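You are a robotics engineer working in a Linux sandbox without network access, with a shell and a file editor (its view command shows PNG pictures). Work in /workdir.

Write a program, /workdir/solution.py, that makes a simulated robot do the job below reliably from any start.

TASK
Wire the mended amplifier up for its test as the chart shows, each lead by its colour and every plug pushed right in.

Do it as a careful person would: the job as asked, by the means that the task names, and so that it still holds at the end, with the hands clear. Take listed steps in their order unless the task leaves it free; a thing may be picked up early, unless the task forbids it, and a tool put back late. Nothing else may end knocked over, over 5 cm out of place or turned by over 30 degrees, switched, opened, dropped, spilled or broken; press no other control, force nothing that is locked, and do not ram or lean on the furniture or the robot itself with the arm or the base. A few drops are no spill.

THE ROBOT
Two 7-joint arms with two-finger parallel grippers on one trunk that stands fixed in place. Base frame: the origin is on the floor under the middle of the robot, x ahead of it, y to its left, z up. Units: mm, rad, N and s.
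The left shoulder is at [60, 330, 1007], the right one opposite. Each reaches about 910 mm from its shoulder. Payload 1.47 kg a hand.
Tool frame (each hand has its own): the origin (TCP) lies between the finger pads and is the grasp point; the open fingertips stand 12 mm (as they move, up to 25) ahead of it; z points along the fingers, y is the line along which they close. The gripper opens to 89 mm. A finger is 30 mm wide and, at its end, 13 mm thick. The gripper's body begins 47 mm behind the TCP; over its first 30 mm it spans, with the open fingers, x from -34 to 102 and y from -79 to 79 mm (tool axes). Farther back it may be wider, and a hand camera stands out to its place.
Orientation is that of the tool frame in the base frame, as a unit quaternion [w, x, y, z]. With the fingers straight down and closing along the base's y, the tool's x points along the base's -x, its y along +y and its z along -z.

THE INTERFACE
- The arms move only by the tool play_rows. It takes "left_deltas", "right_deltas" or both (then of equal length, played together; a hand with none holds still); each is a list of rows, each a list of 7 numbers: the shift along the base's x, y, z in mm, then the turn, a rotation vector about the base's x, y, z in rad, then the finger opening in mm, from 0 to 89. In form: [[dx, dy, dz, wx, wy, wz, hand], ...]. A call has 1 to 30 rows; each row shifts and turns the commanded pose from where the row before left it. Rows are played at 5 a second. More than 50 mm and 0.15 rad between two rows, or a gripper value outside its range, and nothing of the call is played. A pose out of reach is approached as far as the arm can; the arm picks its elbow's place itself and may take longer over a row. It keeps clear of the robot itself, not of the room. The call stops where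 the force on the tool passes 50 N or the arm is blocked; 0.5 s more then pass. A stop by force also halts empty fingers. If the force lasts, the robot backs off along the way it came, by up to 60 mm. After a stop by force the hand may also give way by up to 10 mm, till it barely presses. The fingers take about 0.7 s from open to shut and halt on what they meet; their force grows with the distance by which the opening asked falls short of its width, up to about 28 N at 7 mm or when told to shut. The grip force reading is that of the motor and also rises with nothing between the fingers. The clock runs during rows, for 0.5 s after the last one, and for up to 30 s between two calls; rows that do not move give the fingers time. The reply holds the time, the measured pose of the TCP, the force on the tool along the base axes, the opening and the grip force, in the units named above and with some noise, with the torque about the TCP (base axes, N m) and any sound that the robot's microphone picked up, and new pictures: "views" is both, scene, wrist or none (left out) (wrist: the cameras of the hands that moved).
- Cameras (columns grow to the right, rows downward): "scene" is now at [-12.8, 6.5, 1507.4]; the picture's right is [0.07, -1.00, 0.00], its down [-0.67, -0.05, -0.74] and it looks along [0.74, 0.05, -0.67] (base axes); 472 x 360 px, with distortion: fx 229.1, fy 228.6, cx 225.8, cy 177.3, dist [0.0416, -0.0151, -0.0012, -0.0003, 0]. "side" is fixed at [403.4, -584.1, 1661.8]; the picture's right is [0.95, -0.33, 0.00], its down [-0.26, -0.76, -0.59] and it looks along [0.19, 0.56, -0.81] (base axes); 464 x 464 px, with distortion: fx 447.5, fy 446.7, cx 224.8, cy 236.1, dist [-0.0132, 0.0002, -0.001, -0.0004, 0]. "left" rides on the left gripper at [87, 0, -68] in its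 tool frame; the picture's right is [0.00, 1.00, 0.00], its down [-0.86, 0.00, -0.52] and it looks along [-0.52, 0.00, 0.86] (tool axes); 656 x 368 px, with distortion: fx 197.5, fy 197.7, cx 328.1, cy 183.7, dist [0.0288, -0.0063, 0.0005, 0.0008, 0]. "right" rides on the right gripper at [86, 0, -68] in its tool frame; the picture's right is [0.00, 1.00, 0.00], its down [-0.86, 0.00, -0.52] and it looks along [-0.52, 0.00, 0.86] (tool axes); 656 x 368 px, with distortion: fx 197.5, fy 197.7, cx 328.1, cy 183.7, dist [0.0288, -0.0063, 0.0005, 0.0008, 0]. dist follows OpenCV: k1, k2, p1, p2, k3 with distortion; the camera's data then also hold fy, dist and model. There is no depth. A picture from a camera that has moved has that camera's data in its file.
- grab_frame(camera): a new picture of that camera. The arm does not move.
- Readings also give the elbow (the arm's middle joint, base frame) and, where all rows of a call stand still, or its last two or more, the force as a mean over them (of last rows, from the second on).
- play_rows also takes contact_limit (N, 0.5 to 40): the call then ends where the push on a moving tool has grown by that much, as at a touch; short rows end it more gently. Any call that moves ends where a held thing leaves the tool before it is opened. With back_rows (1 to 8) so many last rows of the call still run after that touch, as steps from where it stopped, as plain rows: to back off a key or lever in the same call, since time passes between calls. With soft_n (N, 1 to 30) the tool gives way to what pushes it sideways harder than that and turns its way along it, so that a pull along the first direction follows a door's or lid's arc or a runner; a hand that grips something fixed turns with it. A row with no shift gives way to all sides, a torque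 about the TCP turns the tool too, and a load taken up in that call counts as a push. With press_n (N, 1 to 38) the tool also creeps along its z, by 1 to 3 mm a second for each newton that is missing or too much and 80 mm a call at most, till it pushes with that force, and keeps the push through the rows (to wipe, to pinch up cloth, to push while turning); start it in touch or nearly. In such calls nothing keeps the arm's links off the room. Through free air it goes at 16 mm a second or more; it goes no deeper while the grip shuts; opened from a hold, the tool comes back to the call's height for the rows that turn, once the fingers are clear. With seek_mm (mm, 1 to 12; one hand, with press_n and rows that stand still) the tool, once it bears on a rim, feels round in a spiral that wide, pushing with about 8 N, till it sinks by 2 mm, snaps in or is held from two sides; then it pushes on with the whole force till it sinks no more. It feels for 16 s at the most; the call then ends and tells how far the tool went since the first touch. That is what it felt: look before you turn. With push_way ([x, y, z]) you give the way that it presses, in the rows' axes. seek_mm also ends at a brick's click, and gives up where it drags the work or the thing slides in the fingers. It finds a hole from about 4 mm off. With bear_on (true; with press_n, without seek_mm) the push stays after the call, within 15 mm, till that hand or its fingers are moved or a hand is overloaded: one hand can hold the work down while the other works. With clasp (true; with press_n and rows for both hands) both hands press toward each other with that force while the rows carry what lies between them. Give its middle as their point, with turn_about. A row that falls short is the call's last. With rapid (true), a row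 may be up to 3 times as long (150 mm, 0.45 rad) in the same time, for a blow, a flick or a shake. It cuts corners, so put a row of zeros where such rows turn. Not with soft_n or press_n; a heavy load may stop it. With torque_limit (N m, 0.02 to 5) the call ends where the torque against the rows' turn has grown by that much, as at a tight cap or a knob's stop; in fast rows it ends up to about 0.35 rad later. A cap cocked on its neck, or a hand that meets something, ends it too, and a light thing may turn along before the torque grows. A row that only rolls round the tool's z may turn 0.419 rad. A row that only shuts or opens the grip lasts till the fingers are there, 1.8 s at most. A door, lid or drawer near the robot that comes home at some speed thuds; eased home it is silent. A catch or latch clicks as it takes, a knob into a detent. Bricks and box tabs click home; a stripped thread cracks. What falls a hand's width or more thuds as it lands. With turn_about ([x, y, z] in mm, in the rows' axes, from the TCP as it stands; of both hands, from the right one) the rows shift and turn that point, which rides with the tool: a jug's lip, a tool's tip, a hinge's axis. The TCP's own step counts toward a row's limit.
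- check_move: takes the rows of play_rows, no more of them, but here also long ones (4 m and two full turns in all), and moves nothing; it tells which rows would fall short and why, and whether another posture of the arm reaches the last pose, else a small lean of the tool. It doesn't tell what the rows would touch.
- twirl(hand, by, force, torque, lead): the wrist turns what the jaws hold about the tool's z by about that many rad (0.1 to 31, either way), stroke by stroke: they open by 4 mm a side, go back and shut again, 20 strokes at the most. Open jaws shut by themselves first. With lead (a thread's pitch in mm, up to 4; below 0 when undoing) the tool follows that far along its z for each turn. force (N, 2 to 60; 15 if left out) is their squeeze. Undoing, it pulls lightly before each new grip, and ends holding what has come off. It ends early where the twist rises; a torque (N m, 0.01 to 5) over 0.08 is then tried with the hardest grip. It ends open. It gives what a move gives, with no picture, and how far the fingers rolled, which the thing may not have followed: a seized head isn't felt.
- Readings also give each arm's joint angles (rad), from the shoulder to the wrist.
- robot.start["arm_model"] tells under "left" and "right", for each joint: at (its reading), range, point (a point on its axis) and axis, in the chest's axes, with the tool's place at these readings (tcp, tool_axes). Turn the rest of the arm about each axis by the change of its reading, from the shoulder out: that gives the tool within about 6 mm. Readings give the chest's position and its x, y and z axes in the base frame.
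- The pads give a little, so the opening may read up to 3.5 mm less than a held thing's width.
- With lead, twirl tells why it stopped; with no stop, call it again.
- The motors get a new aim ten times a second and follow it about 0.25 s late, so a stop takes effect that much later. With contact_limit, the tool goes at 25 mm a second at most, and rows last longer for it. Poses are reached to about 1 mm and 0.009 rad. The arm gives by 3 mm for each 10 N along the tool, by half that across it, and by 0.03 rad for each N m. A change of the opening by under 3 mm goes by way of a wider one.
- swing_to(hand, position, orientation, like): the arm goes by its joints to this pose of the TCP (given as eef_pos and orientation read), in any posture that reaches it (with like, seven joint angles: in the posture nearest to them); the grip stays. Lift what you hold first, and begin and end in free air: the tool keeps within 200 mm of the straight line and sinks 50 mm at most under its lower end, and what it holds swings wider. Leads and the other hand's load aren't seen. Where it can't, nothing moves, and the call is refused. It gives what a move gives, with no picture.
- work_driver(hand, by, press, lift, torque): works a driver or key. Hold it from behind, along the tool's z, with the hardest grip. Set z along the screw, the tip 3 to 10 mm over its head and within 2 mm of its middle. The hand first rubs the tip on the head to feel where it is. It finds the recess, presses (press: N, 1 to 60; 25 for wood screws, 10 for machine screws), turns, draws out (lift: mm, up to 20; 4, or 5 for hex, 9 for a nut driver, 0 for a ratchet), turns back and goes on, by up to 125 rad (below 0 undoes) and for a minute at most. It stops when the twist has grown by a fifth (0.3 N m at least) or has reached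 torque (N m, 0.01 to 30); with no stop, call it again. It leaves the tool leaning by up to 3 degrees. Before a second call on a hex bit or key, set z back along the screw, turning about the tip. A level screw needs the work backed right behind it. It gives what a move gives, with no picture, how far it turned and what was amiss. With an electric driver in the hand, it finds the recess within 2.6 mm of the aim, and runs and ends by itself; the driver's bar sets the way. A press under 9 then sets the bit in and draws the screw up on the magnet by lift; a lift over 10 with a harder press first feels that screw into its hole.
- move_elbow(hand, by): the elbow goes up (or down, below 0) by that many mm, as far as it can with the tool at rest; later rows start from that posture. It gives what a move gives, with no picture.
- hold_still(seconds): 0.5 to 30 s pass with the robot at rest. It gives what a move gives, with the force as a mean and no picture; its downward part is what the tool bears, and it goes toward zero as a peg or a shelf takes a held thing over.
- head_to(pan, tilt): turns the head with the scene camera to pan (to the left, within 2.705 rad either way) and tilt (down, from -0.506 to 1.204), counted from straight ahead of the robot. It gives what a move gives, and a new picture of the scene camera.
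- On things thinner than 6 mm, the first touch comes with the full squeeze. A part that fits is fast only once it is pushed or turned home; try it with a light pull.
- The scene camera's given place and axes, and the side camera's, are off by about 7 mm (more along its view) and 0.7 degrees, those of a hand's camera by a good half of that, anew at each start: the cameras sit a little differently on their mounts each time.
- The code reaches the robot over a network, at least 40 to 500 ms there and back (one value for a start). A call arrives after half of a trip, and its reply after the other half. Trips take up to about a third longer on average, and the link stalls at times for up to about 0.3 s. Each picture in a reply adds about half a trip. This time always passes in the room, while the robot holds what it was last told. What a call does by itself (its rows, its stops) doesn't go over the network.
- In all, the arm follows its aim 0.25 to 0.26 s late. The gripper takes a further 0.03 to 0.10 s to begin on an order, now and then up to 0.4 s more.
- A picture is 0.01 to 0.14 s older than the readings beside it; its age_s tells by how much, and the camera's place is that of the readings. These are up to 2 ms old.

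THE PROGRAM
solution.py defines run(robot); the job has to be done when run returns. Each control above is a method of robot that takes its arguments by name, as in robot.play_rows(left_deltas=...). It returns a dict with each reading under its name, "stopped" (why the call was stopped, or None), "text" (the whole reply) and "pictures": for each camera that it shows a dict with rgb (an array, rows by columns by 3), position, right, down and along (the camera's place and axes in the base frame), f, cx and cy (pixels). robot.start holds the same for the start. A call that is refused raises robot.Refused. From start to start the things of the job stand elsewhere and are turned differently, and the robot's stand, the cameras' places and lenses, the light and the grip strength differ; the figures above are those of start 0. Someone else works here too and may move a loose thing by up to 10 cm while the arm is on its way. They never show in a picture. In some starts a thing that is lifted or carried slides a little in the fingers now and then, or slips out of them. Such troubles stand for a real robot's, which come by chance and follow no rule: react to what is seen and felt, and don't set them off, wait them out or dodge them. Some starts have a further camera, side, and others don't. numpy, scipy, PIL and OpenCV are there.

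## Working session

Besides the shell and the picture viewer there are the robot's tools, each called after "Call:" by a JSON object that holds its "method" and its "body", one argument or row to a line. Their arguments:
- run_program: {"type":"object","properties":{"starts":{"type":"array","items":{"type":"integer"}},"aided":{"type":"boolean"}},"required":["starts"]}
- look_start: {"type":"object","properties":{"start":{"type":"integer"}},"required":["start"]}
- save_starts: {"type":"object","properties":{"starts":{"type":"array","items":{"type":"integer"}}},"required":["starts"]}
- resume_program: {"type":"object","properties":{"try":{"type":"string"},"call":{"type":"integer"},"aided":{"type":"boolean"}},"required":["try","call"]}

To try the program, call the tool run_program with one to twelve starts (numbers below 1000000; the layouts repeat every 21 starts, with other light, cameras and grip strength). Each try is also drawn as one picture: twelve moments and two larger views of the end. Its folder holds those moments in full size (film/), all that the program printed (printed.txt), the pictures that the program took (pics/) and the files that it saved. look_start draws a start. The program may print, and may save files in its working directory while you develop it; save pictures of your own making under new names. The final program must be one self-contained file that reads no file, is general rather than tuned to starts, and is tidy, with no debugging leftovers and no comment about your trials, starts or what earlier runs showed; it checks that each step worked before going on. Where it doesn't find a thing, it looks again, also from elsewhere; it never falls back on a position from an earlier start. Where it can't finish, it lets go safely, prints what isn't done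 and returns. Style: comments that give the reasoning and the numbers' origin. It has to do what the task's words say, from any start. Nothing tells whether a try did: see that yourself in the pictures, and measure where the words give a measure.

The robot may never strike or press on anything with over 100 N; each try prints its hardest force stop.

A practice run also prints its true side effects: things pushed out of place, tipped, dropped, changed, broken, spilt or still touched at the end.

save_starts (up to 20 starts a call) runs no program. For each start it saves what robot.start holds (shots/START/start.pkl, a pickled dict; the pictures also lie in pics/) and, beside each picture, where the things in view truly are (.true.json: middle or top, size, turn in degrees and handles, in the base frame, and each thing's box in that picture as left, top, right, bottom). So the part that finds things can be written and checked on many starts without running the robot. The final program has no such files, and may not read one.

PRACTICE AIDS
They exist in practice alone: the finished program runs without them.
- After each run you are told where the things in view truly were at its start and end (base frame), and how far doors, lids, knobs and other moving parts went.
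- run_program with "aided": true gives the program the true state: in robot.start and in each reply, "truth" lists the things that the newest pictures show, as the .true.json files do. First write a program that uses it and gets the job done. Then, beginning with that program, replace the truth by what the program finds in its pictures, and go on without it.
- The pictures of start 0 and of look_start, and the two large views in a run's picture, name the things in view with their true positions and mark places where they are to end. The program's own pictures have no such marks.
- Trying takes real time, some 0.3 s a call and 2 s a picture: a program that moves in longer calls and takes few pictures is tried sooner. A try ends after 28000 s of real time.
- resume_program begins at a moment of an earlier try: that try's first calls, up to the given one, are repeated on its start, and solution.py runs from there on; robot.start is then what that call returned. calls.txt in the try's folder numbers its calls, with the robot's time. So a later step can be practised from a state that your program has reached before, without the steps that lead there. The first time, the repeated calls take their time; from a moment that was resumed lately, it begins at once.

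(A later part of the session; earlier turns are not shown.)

Call:
{"method": "run_program", "body": {
  "starts": [130,108,301,417,512,633,748,859,966,1205,2024,4711]
}}

```text
start 130: the program ran to its end; ended at 1203 s after 549 calls; force stops 0; side effects: none; picture: runs/040_start130/film.png
truly, at the start (base frame, mm): red test lead middle [530.0, 76.0, 745.0]; red plug middle [583.0, 173.0, 748.0], turned 165.0 degrees; red plug middle [533.0, 187.0, 748.0], turned 165.0 degrees; black test lead middle [747.0, -345.0, 745.0]; black plug middle [658.0, -280.0, 748.0], turned -113.0 degrees; black plug middle [638.0, -328.0, 748.0], turned -113.0 degrees; yellow test lead middle [550.0, 3.0, 745.0]; yellow plug middle [581.0, 109.0, 748.0], turned 177.0 degrees; yellow plug middle [529.0, 112.0, 748.0], turned 177.0 degrees; green test lead middle [805.0, 443.0, 745.0]; green plug middle [695.0, 456.0, 748.0], turned -83.0 degrees; green plug middle [701.0, 405.0, 748.0], turned -83.0 degrees; blue test lead middle [559.0, 396.0, 745.0]; blue plug middle [529.0, 290.0, 748.0], turned -3.0 degrees; blue plug middle [581.0, 288.0, 748.0], turned -3.0 degrees; white test lead middle [777.0, 640.0, 745.0]
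truly, at the end (base frame, mm): red test lead middle [685.0, 156.0, 827.0]; red plug middle [715.0, 155.0, 790.0], turned -91.0 degrees; red plug middle [670.0, 245.0, 804.0], turned -93.0 degrees; black test lead middle [670.0, 151.0, 805.0]; black plug middle [670.0, 215.0, 804.0], turned 115.0 degrees; black plug middle [715.0, 125.0, 790.0], turned -90.0 degrees; yellow test lead middle [687.0, 252.0, 824.0]; yellow plug middle [670.0, 155.0, 790.0], turned -94.0 degrees; yellow plug middle [670.0, 345.0, 796.0], turned -44.0 degrees; green test lead middle [669.0, 199.0, 842.0]; green plug middle [670.0, 124.0, 790.0], turned -88.0 degrees; green plug middle [670.0, 315.0, 796.0], turned -69.0 degrees; blue test lead middle [715.0, 1.0, 814.0]; blue plug middle [715.0, 65.0, 790.0], turned -90.0 degrees; blue plug middle [670.0, 15.0, 786.0], turned -18.0 degrees; white test lead middle [659.0, -59.0, 800.0]
All seven leads are plugged in as the chart shows.

start 108: the program ran to its end; ended at 1218 s after 559 calls; force stops 0; side effects: none; picture: runs/040_start108/film.png
truly, at the start (base frame, mm): red test lead middle [600.0, -21.0, 745.0]; red plug middle [598.0, 91.0, 748.0], turned -143.0 degrees; red plug middle [556.0, 60.0, 748.0], turned -143.0 degrees; black test lead middle [747.0, -320.0, 745.0]; black plug middle [638.0, -334.0, 748.0], turned -72.0 degrees; black plug middle [655.0, -382.0, 748.0], turned -66.0 degrees; yellow test lead middle [508.0, -171.0, 743.0]; yellow plug middle [587.0, -94.0, 748.0], turned 148.0 degrees; yellow plug middle [543.0, -66.0, 748.0], turned 148.0 degrees; green test lead middle [759.0, 396.0, 745.0]; green plug middle [648.0, 403.0, 748.0], turned -80.0 degrees; green plug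 middle [657.0, 352.0, 748.0], turned -80.0 degrees; blue test lead middle [523.0, 289.0, 744.0]; blue plug middle [525.0, 179.0, 748.0], turned 14.0 degrees; blue plug middle [575.0, 192.0, 748.0], turned 14.0 degrees; white test lead middle [702.0, 491.0, 745.0]
truly, at the end (base frame, mm): red test lead middle [682.0, 122.0, 817.0]; red plug middle [670.0, 195.0, 804.0], turned -142.0 degrees; red plug middle [715.0, 105.0, 790.0], turned -95.0 degrees; black test lead middle [675.0, 113.0, 811.0]; black plug middle [715.0, 75.0, 790.0], turned -91.0 degrees; black plug middle [670.0, 165.0, 804.0], turned -78.0 degrees; yellow test lead middle [690.0, 203.0, 833.0]; yellow plug middle [670.0, 295.0, 796.0], turned -91.0 degrees; yellow plug middle [670.0, 105.0, 790.0], turned -90.0 degrees; green test lead middle [709.0, 155.0, 820.0]; green plug middle [670.0, 75.0, 790.0], turned -88.0 degrees; green plug middle [670.0, 265.0, 796.0], turned -36.0 degrees; blue test lead middle [694.0, 4.0, 811.0]; blue plug middle [670.0, -35.0, 786.0], turned 125.0 degrees; blue plug middle [715.0, 15.0, 790.0], turned -90.0 degrees; white test lead middle [721.0, -100.0, 822.0]
All seven leads are plugged in as the chart shows.

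start 301: the program ran to its end; ended at 1130 s after 508 calls; force stops 0; side effects: none; picture: runs/040_start301/film.png
truly, at the start (base frame, mm): red test lead middle [545.0, -105.0, 745.0]; red plug middle [586.0, -3.0, 748.0], turned 172.0 degrees; red plug middle [535.0, 5.0, 748.0], turned 172.0 degrees; black test lead middle [668.0, -360.0, 745.0]; black plug middle [567.0, -314.0, 748.0], turned -102.0 degrees; black plug middle [557.0, -365.0, 748.0], turned -101.0 degrees; yellow test lead middle [574.0, -234.0, 745.0]; yellow plug middle [583.0, -124.0, 748.0], turned -171.0 degrees; yellow plug middle [532.0, -132.0, 748.0], turned -171.0 degrees; green test lead middle [747.0, 318.0, 745.0]; green plug middle [647.0, 364.0, 748.0], turned -101.0 degrees; green plug middle [636.0, 313.0, 748.0], turned -101.0 degrees; blue test lead middle [526.0, 230.0, 744.0]; blue plug middle [564.0, 127.0, 748.0], turned 34.0 degrees; blue plug middle [607.0, 155.0, 748.0], turned 34.0 degrees; white test lead middle [661.0, 371.0, 745.0]
truly, at the end (base frame, mm): red test lead middle [703.0, 82.0, 820.0]; red plug middle [670.0, 145.0, 804.0], turned -95.0 degrees; red plug middle [715.0, 55.0, 790.0], turned -90.0 degrees; black test lead middle [701.0, 71.0, 823.0]; black plug middle [670.0, 115.0, 804.0], turned 115.0 degrees; black plug middle [715.0, 25.0, 790.0], turned -92.0 degrees; yellow test lead middle [706.0, 136.0, 826.0]; yellow plug middle [670.0, 245.0, 796.0], turned 135.0 degrees; yellow plug middle [670.0, 55.0, 790.0], turned -88.0 degrees; green test lead middle [703.0, 118.0, 827.0]; green plug middle [670.0, 215.0, 796.0], turned 86.0 degrees; green plug middle [670.0, 25.0, 790.0], turned -163.0 degrees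; blue test lead middle [719.0, -18.0, 833.0]; blue plug middle [715.0, -35.0, 790.0], turned -92.0 degrees; blue plug middle [670.0, -85.0, 786.0], turned 6.0 degrees; white test lead middle [692.0, -164.0, 822.0]
All seven leads are plugged in as the chart shows.

start 417: the program ran to its end; ended at 977 s after 451 calls; force stops 0; side effects: none; picture: runs/040_start417/film.png
truly, at the start (base frame, mm): red test lead middle [546.0, -47.0, 745.0]; red plug middle [594.0, 52.0, 748.0], turned 167.0 degrees; red plug middle [544.0, 63.0, 748.0], turned 167.0 degrees; black test lead middle [652.0, -355.0, 745.0]; black plug middle [544.0, -319.0, 748.0], turned -81.0 degrees; black plug middle [552.0, -370.0, 748.0], turned -81.0 degrees; yellow test lead middle [556.0, -299.0, 745.0]; yellow plug middle [611.0, -203.0, 748.0], turned 164.0 degrees; yellow plug middle [561.0, -188.0, 748.0], turned 164.0 degrees; green test lead middle [774.0, 375.0, 745.0]; green plug middle [664.0, 375.0, 748.0], turned -77.0 degrees; green plug middle [676.0, 324.0, 748.0], turned -77.0 degrees; blue test lead middle [623.0, 286.0, 745.0]; blue plug middle [565.0, 193.0, 748.0], turned -20.0 degrees; blue plug middle [614.0, 175.0, 748.0], turned -20.0 degrees; white test lead middle [702.0, 483.0, 745.0]
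truly, at the end (base frame, mm): red test lead middle [705.0, 70.0, 822.0]; red plug middle [670.0, 145.0, 804.0], turned 85.0 degrees; red plug middle [715.0, 55.0, 790.0], turned -90.0 degrees; black test lead middle [713.0, 70.0, 832.0]; black plug middle [670.0, 115.0, 804.0], turned 111.0 degrees; black plug middle [715.0, 25.0, 790.0], turned -91.0 degrees; yellow test lead middle [703.0, 143.0, 831.0]; yellow plug middle [670.0, 245.0, 796.0], turned 136.0 degrees; yellow plug middle [670.0, 55.0, 790.0], turned -89.0 degrees; green test lead middle [706.0, 107.0, 828.0]; green plug middle [670.0, 25.0, 790.0], turned -89.0 degrees; green plug middle [670.0, 215.0, 796.0], turned -45.0 degrees; blue test lead middle [744.0, -55.0, 817.0]; blue plug middle [715.0, -35.0, 790.0], turned -89.0 degrees; blue plug middle [670.0, -85.0, 786.0], turned -44.0 degrees; white test lead middle [707.0, -166.0, 829.0]
All seven leads are plugged in as the chart shows.

start 512: the program ran to its end; ended at 1297 s after 519 calls; force stops 0; side effects: none; picture: runs/040_start512/film.png
truly, at the start (base frame, mm): red test lead middle [587.0, -76.0, 751.0]; red plug middle [617.0, -26.0, 748.0], turned 176.0 degrees; red plug middle [565.0, -23.0, 748.0], turned 176.0 degrees; black test lead middle [714.0, -439.0, 745.0]; black plug middle [609.0, -403.0, 748.0], turned -96.0 degrees; black plug middle [604.0, -454.0, 748.0], turned -96.0 degrees; yellow test lead middle [577.0, -209.0, 745.0]; yellow plug middle [610.0, -104.0, 748.0], turned 176.0 degrees; yellow plug middle [558.0, -100.0, 748.0], turned 176.0 degrees; green test lead middle [819.0, 404.0, 745.0]; green plug middle [712.0, 375.0, 748.0], turned -61.0 degrees; green plug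 middle [737.0, 329.0, 748.0], turned -61.0 degrees; blue test lead middle [588.0, 330.0, 745.0]; blue plug middle [542.0, 229.0, 748.0], turned -11.0 degrees; blue plug middle [593.0, 220.0, 748.0], turned -11.0 degrees; white test lead middle [753.0, 534.0, 745.0]
truly, at the end (base frame, mm): red test lead middle [703.0, 99.0, 819.0]; red plug middle [715.0, 55.0, 790.0], turned -86.0 degrees; red plug middle [670.0, 145.0, 804.0], turned 130.0 degrees; black test lead middle [704.0, 58.0, 827.0]; black plug middle [715.0, 25.0, 790.0], turned -90.0 degrees; black plug middle [670.0, 115.0, 805.0], turned -87.0 degrees; yellow test lead middle [663.0, 133.0, 813.0]; yellow plug middle [670.0, 245.0, 796.0], turned 88.0 degrees; yellow plug middle [670.0, 55.0, 790.0], turned -89.0 degrees; green test lead middle [664.0, 108.0, 828.0]; green plug middle [670.0, 25.0, 790.0], turned -88.0 degrees; green plug middle [670.0, 215.0, 796.0], turned -179.0 degrees; blue test lead middle [722.0, -33.0, 816.0]; blue plug middle [715.0, -35.0, 790.0], turned -90.0 degrees; blue plug middle [670.0, -85.0, 786.0], turned 42.0 degrees; white test lead middle [716.0, -155.0, 837.0]
All seven leads are plugged in as the chart shows.

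start 633: the program ran to its end; ended at 3253 s after 1575 calls; force stops 0; side effects: none; picture: runs/040_start633/film.png
truly, at the start (base frame, mm): red test lead middle [600.0, -21.0, 745.0]; red plug middle [598.0, 91.0, 748.0], turned -143.0 degrees; red plug middle [556.0, 60.0, 748.0], turned -143.0 degrees; black test lead middle [747.0, -320.0, 745.0]; black plug middle [638.0, -334.0, 748.0], turned -72.0 degrees; black plug middle [655.0, -382.0, 748.0], turned -66.0 degrees; yellow test lead middle [508.0, -171.0, 743.0]; yellow plug middle [587.0, -94.0, 748.0], turned 148.0 degrees; yellow plug middle [543.0, -66.0, 748.0], turned 148.0 degrees; green test lead middle [759.0, 396.0, 745.0]; green plug middle [648.0, 403.0, 748.0], turned -80.0 degrees; green plug middle [657.0, 352.0, 748.0], turned -80.0 degrees; blue test lead middle [523.0, 289.0, 744.0]; blue plug middle [525.0, 179.0, 748.0], turned 14.0 degrees; blue plug middle [575.0, 192.0, 748.0], turned 14.0 degrees; white test lead middle [702.0, 491.0, 745.0]
truly, at the end (base frame, mm): red test lead middle [595.0, 129.0, 772.0]; red plug middle [472.0, 136.0, 668.0], turned -97.0 degrees; red plug middle [715.0, 105.0, 791.0], turned 80.0 degrees; black test lead middle [681.0, 112.0, 815.0]; black plug middle [715.0, 75.0, 791.0], turned -91.0 degrees; black plug middle [670.0, 165.0, 804.0], turned 67.0 degrees; yellow test lead middle [707.0, 197.0, 819.0]; yellow plug middle [670.0, 105.0, 790.0], turned 110.0 degrees; yellow plug middle [670.0, 295.0, 796.0], turned -37.0 degrees; green test lead middle [690.0, 157.0, 818.0]; green plug middle [670.0, 265.0, 796.0], turned -40.0 degrees; green plug middle [670.0, 75.0, 790.0], turned -92.0 degrees; blue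 test lead middle [703.0, -4.0, 814.0]; blue plug middle [670.0, -35.0, 786.0], turned 115.0 degrees; blue plug middle [715.0, 15.0, 790.0], turned -91.0 degrees; white test lead middle [720.0, -107.0, 822.0]
Not done: the red lead is not in supply +12 V (the plug is not where it was seen).
Not done: the red lead is not in amplifier V+ (the plug is not where it was seen).

start 748: the program ran to its end; ended at 1039 s after 458 calls; force stops 0; side effects: none; picture: runs/040_start748/film.png
truly, at the start (base frame, mm): red test lead middle [594.0, -38.0, 745.0]; red plug middle [580.0, 71.0, 748.0], turned -159.0 degrees; red plug middle [532.0, 53.0, 748.0], turned -159.0 degrees; black test lead middle [779.0, -448.0, 745.0]; black plug middle [677.0, -406.0, 748.0], turned -99.0 degrees; black plug middle [669.0, -457.0, 748.0], turned -99.0 degrees; yellow test lead middle [540.0, -237.0, 745.0]; yellow plug middle [618.0, -160.0, 748.0], turned 148.0 degrees; yellow plug middle [574.0, -132.0, 748.0], turned 148.0 degrees; green test lead middle [858.0, 323.0, 745.0]; green plug middle [760.0, 375.0, 748.0], turned -105.0 degrees; green plug middle [747.0, 325.0, 748.0], turned -105.0 degrees; blue test lead middle [562.0, 281.0, 745.0]; blue plug middle [537.0, 173.0, 748.0], turned 1.0 degrees; blue plug middle [589.0, 174.0, 748.0], turned 1.0 degrees; white test lead middle [773.0, 422.0, 745.0]
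truly, at the end (base frame, mm): red test lead middle [701.0, 85.0, 817.0]; red plug middle [670.0, 145.0, 804.0], turned -96.0 degrees; red plug middle [715.0, 55.0, 790.0], turned -90.0 degrees; black test lead middle [703.0, 68.0, 814.0]; black plug middle [670.0, 115.0, 804.0], turned 83.0 degrees; black plug middle [715.0, 25.0, 790.0], turned -90.0 degrees; yellow test lead middle [713.0, 145.0, 819.0]; yellow plug middle [670.0, 245.0, 796.0], turned 135.0 degrees; yellow plug middle [670.0, 55.0, 790.0], turned -89.0 degrees; green test lead middle [683.0, 119.0, 826.0]; green plug middle [670.0, 215.0, 796.0], turned 87.0 degrees; green plug middle [670.0, 25.0, 790.0], turned -134.0 degrees; blue test lead middle [723.0, -94.0, 829.0]; blue plug middle [715.0, -35.0, 790.0], turned -91.0 degrees; blue plug middle [670.0, -85.0, 786.0], turned 4.0 degrees; white test lead middle [712.0, -164.0, 829.0]
All seven leads are plugged in as the chart shows.

start 859: the program ran to its end; ended at 1305 s after 523 calls; force stops 0; side effects: none; picture: runs/040_start859/film.png
truly, at the start (base frame, mm): red test lead middle [578.0, -57.0, 745.0]; red plug middle [593.0, 46.0, 748.0], turned -147.0 degrees; red plug middle [550.0, 18.0, 748.0], turned -147.0 degrees; black test lead middle [720.0, -520.0, 745.0]; black plug middle [649.0, -435.0, 748.0], turned -126.0 degrees; black plug middle [618.0, -477.0, 748.0], turned -126.0 degrees; yellow test lead middle [561.0, -220.0, 745.0]; yellow plug middle [599.0, -116.0, 748.0], turned 174.0 degrees; yellow plug middle [547.0, -111.0, 748.0], turned 174.0 degrees; green test lead middle [857.0, 369.0, 745.0]; green plug middle [746.0, 374.0, 748.0], turned -79.0 degrees; green plug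 middle [756.0, 323.0, 748.0], turned -79.0 degrees; blue test lead middle [584.0, 323.0, 745.0]; blue plug middle [534.0, 225.0, 748.0], turned -13.0 degrees; blue plug middle [584.0, 213.0, 748.0], turned -13.0 degrees; white test lead middle [675.0, 466.0, 745.0]
truly, at the end (base frame, mm): red test lead middle [726.0, 89.0, 818.0]; red plug middle [670.0, 145.0, 804.0], turned -130.0 degrees; red plug middle [715.0, 55.0, 790.0], turned -90.0 degrees; black test lead middle [669.0, 58.0, 809.0]; black plug middle [670.0, 115.0, 804.0], turned 89.0 degrees; black plug middle [715.0, 25.0, 790.0], turned -90.0 degrees; yellow test lead middle [699.0, 139.0, 824.0]; yellow plug middle [670.0, 245.0, 796.0], turned 118.0 degrees; yellow plug middle [670.0, 55.0, 790.0], turned -90.0 degrees; green test lead middle [697.0, 113.0, 826.0]; green plug middle [670.0, 25.0, 790.0], turned -89.0 degrees; green plug middle [670.0, 215.0, 796.0], turned -41.0 degrees; blue test lead middle [724.0, -39.0, 817.0]; blue plug middle [715.0, -35.0, 790.0], turned -90.0 degrees; blue plug middle [670.0, -85.0, 786.0], turned 3.0 degrees; white test lead middle [705.0, -168.0, 827.0]
All seven leads are plugged in as the chart shows.

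start 966: the program ran to its end; ended at 1050 s after 452 calls; force stops 0; side effects: none; picture: runs/040_start966/film.png
truly, at the start (base frame, mm): red test lead middle [598.0, -33.0, 745.0]; red plug middle [608.0, 77.0, 748.0], turned -172.0 degrees; red plug middle [557.0, 70.0, 748.0], turned -172.0 degrees; black test lead middle [790.0, -398.0, 745.0]; black plug middle [681.0, -382.0, 748.0], turned -85.0 degrees; black plug middle [685.0, -434.0, 748.0], turned -85.0 degrees; yellow test lead middle [552.0, -221.0, 745.0]; yellow plug middle [599.0, -121.0, 748.0], turned 168.0 degrees; yellow plug middle [548.0, -110.0, 748.0], turned 168.0 degrees; green test lead middle [759.0, 319.0, 745.0]; green plug middle [659.0, 366.0, 748.0], turned -102.0 degrees; green plug middle [648.0, 315.0, 748.0], turned -102.0 degrees; blue test lead middle [602.0, 289.0, 745.0]; blue plug middle [539.0, 201.0, 748.0], turned -26.0 degrees; blue plug middle [586.0, 178.0, 748.0], turned -26.0 degrees; white test lead middle [646.0, 458.0, 745.0]
truly, at the end (base frame, mm): red test lead middle [730.0, 110.0, 832.0]; red plug middle [670.0, 145.0, 804.0], turned -94.0 degrees; red plug middle [715.0, 55.0, 790.0], turned -92.0 degrees; black test lead middle [734.0, 78.0, 834.0]; black plug middle [715.0, 25.0, 790.0], turned -90.0 degrees; black plug middle [670.0, 115.0, 804.0], turned -37.0 degrees; yellow test lead middle [710.0, 140.0, 822.0]; yellow plug middle [670.0, 244.0, 796.0], turned 137.0 degrees; yellow plug middle [670.0, 55.0, 790.0], turned -92.0 degrees; green test lead middle [713.0, 108.0, 828.0]; green plug middle [670.0, 25.0, 790.0], turned -89.0 degrees; green plug middle [670.0, 215.0, 796.0], turned -91.0 degrees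; blue test lead middle [717.0, -17.0, 834.0]; blue plug middle [715.0, -35.0, 790.0], turned -90.0 degrees; blue plug middle [670.0, -85.0, 786.0], turned -33.0 degrees; white test lead middle [684.0, -126.0, 846.0]
All seven leads are plugged in as the chart shows.

start 1205: the program ran to its end; ended at 2573 s after 1303 calls; force stops 0; side effects: rig white lead a on the floor; rig white lead b on the floor; picture: runs/040_start1205/film.png
truly, at the start (base frame, mm): red test lead middle [587.0, -76.0, 751.0]; red plug middle [617.0, -26.0, 748.0], turned 176.0 degrees; red plug middle [565.0, -23.0, 748.0], turned 176.0 degrees; black test lead middle [714.0, -439.0, 745.0]; black plug middle [609.0, -403.0, 748.0], turned -96.0 degrees; black plug middle [604.0, -454.0, 748.0], turned -96.0 degrees; yellow test lead middle [577.0, -209.0, 745.0]; yellow plug middle [610.0, -104.0, 748.0], turned 176.0 degrees; yellow plug middle [558.0, -100.0, 748.0], turned 176.0 degrees; green test lead middle [819.0, 404.0, 745.0]; green plug middle [712.0, 375.0, 748.0], turned -61.0 degrees; green plug middle [737.0, 329.0, 748.0], turned -61.0 degrees; blue test lead middle [588.0, 330.0, 745.0]; blue plug middle [542.0, 229.0, 748.0], turned -11.0 degrees; blue plug middle [593.0, 220.0, 748.0], turned -11.0 degrees; white test lead middle [753.0, 534.0, 745.0]
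truly, at the end (base frame, mm): red test lead middle [690.0, 132.0, 826.0]; red plug middle [670.0, 145.0, 804.0], turned -87.0 degrees; red plug middle [715.0, 55.0, 790.0], turned -89.0 degrees; black test lead middle [701.0, 72.0, 805.0]; black plug middle [670.0, 115.0, 804.0], turned 86.0 degrees; black plug middle [715.0, 25.0, 790.0], turned -90.0 degrees; yellow test lead middle [710.0, 141.0, 824.0]; yellow plug middle [670.0, 245.0, 796.0], turned 133.0 degrees; yellow plug middle [670.0, 55.0, 790.0], turned -89.0 degrees; green test lead middle [712.0, 121.0, 826.0]; green plug middle [670.0, 25.0, 790.0], turned -89.0 degrees; green plug middle [670.0, 215.0, 796.0], turned 90.0 degrees; blue test lead middle [723.0, -36.0, 817.0]; blue plug middle [715.0, -35.0, 790.0], turned -90.0 degrees; blue plug middle [670.0, -85.0, 786.0], turned 10.0 degrees; white test lead middle [393.0, -383.0, 18.0]
Not done: the white lead is not in meter COM (the fingers did not close on the cable).
Not done: the white lead is not in speaker + (the fingers did not close on the cable).

start 2024: the program ran to its end; ended at 1146 s after 511 calls; force stops 0; side effects: none; picture: runs/040_start2024/film.png
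truly, at the start (base frame, mm): red test lead middle [587.0, -76.0, 751.0]; red plug middle [617.0, -26.0, 748.0], turned 176.0 degrees; red plug middle [565.0, -23.0, 748.0], turned 176.0 degrees; black test lead middle [714.0, -439.0, 745.0]; black plug middle [609.0, -403.0, 748.0], turned -96.0 degrees; black plug middle [604.0, -454.0, 748.0], turned -96.0 degrees; yellow test lead middle [577.0, -209.0, 745.0]; yellow plug middle [610.0, -104.0, 748.0], turned 176.0 degrees; yellow plug middle [558.0, -100.0, 748.0], turned 176.0 degrees; green test lead middle [819.0, 404.0, 745.0]; green plug middle [712.0, 375.0, 748.0], turned -61.0 degrees; green plug middle [737.0, 329.0, 748.0], turned -61.0 degrees; blue test lead middle [588.0, 330.0, 745.0]; blue plug middle [542.0, 229.0, 748.0], turned -11.0 degrees; blue plug middle [593.0, 220.0, 748.0], turned -11.0 degrees; white test lead middle [753.0, 534.0, 745.0]
truly, at the end (base frame, mm): red test lead middle [672.0, 121.0, 814.0]; red plug middle [670.0, 145.0, 804.0], turned -89.0 degrees; red plug middle [715.0, 55.0, 790.0], turned -86.0 degrees; black test lead middle [716.0, 62.0, 828.0]; black plug middle [715.0, 25.0, 790.0], turned -91.0 degrees; black plug middle [670.0, 115.0, 804.0], turned -90.0 degrees; yellow test lead middle [711.0, 140.0, 826.0]; yellow plug middle [670.0, 245.0, 796.0], turned 104.0 degrees; yellow plug middle [670.0, 55.0, 790.0], turned -90.0 degrees; green test lead middle [707.0, 119.0, 823.0]; green plug middle [670.0, 25.0, 790.0], turned -89.0 degrees; green plug middle [670.0, 215.0, 796.0], turned 7.0 degrees; blue test lead middle [718.0, -31.0, 813.0]; blue plug middle [715.0, -35.0, 790.0], turned -90.0 degrees; blue plug middle [670.0, -85.0, 786.0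], turned 63.0 degrees; white test lead middle [718.0, -154.0, 838.0]
All seven leads are plugged in as the chart shows.

start 4711: the program ran to its end; ended at 1270 s after 536 calls; force stops 0; side effects: none; picture: runs/040_start4711/film.png
truly, at the start (base frame, mm): red test lead middle [545.0, -105.0, 745.0]; red plug middle [586.0, -3.0, 748.0], turned 172.0 degrees; red plug middle [535.0, 5.0, 748.0], turned 172.0 degrees; black test lead middle [668.0, -360.0, 745.0]; black plug middle [567.0, -314.0, 748.0], turned -102.0 degrees; black plug middle [557.0, -365.0, 748.0], turned -101.0 degrees; yellow test lead middle [574.0, -234.0, 745.0]; yellow plug middle [583.0, -124.0, 748.0], turned -171.0 degrees; yellow plug middle [532.0, -132.0, 748.0], turned -171.0 degrees; green test lead middle [747.0, 318.0, 745.0]; green plug middle [647.0, 364.0, 748.0], turned -101.0 degrees; green plug middle [636.0, 313.0, 748.0], turned -101.0 degrees; blue test lead middle [526.0, 230.0, 744.0]; blue plug middle [564.0, 127.0, 748.0], turned 34.0 degrees; blue plug middle [607.0, 155.0, 748.0], turned 34.0 degrees; white test lead middle [661.0, 371.0, 745.0]
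truly, at the end (base frame, mm): red test lead middle [706.0, 80.0, 821.0]; red plug middle [670.0, 145.0, 804.0], turned -131.0 degrees; red plug middle [715.0, 55.0, 790.0], turned -90.0 degrees; black test lead middle [689.0, 43.0, 817.0]; black plug middle [670.0, 115.0, 804.0], turned 93.0 degrees; black plug middle [715.0, 25.0, 790.0], turned -90.0 degrees; yellow test lead middle [705.0, 138.0, 826.0]; yellow plug middle [670.0, 245.0, 796.0], turned 92.0 degrees; yellow plug middle [670.0, 55.0, 790.0], turned -90.0 degrees; green test lead middle [711.0, 101.0, 825.0]; green plug middle [670.0, 215.0, 796.0], turned 89.0 degrees; green plug middle [670.0, 25.0, 790.0], turned -154.0 degrees; blue test lead middle [725.0, -30.0, 826.0]; blue plug middle [715.0, -35.0, 790.0], turned -91.0 degrees; blue plug middle [670.0, -85.0, 786.0], turned 2.0 degrees; white test lead middle [701.0, -166.0, 825.0]
All seven leads are plugged in as the chart shows.
```

```bash
cd /workdir; ls runs | tail -15; ls runs/040_start633 | head; cat runs/040_start633/printed.txt | tail -30; cat runs/040_start1205/printed.txt | tail -30; wc -l src/*; cat raw.py
```

```text
039_start88
039_start98
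039_start99
040_start108
040_start1205
040_start130
040_start2024
040_start301
040_start417
040_start4711
040_start512
040_start633
040_start748
040_start859
040_start966
calls.txt
film
film.png
pics
printed.txt
solution.py
Not done: the red lead is not in supply +12 V (the plug is not where it was seen).
Not done: the red lead is not in amplifier V+ (the plug is not where it was seen).
Not done: the white lead is not in meter COM (the fingers did not close on the cable).
Not done: the white lead is not in speaker + (the fingers did not close on the cable).
  172 src/a_base.py
  162 src/b_bench.py
   63 src/c_chart.py
  160 src/c_leads.py
  134 src/d_arm.py
   41 src/dbg.py
  135 src/e_job.py
  788 src/f_wire.py
   15 src/t_lib.py
   30 src/t_pop.py
   16 src/t_red.py
   17 src/t_res.py
   34 src/t_res2.py
   13 src/t_res3.py
   11 src/t_resurvey.py
   24 src/t_see.py
   30 src/t_sw.py
 1845 total
from off import *
from PIL import Image
from scipy.spatial.transform import Rotation as Ro
def rawview(g,run,name,opening=89.0):
    j=json.load(open(f'runs/{run}/pics/{name}.json')); j['rgb']=np.array(Image.open(f'runs/{run}/pics/{name}.png').convert('RGB'))
    cam=np.array([j[k] for k in ('right','down','along')]).T
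    mount=np.array([[0,1,0],[-0.855,0,-0.5186],[-0.5186,0,0.855]]).T
    axes=cam@mount.T
    hand=name.split('_')[1]
    return g['View'](j,hand,(np.array(j['position'])-axes@np.array([87,0,-68.]),axes),opening)
def rawnames(run):
    return sorted((f[:-4] for f in os.listdir(f'runs/{run}/pics') if f.endswith('.png') and not f.startswith('000')),key=lambda s:int(s.split('_')[0]))
def rawbench(g,run):
    b=g['Bench']()
    for n in rawnames(run)[:8]:
        v=rawview(g,run,n)
        if b.origin is None: b.recognise(v)
        b.sight(v); b.adjust()
    b.review(); return b
if __name__=='__main__':
    run=sys.argv[1]; N=rawnames(run); ims=[]
    for a in sys.argv[2:]:
        n=next(x for x in N if int(x.split('_')[0])>=int(a))
        im=np.array(Image.open(f'runs/{run}/pics/{n}.png').convert('RGB')); cv2.putText(im,n,(5,18),0,0.6,(255,255,0),1); ims.append(im)
    montage('a',ims,2)
```

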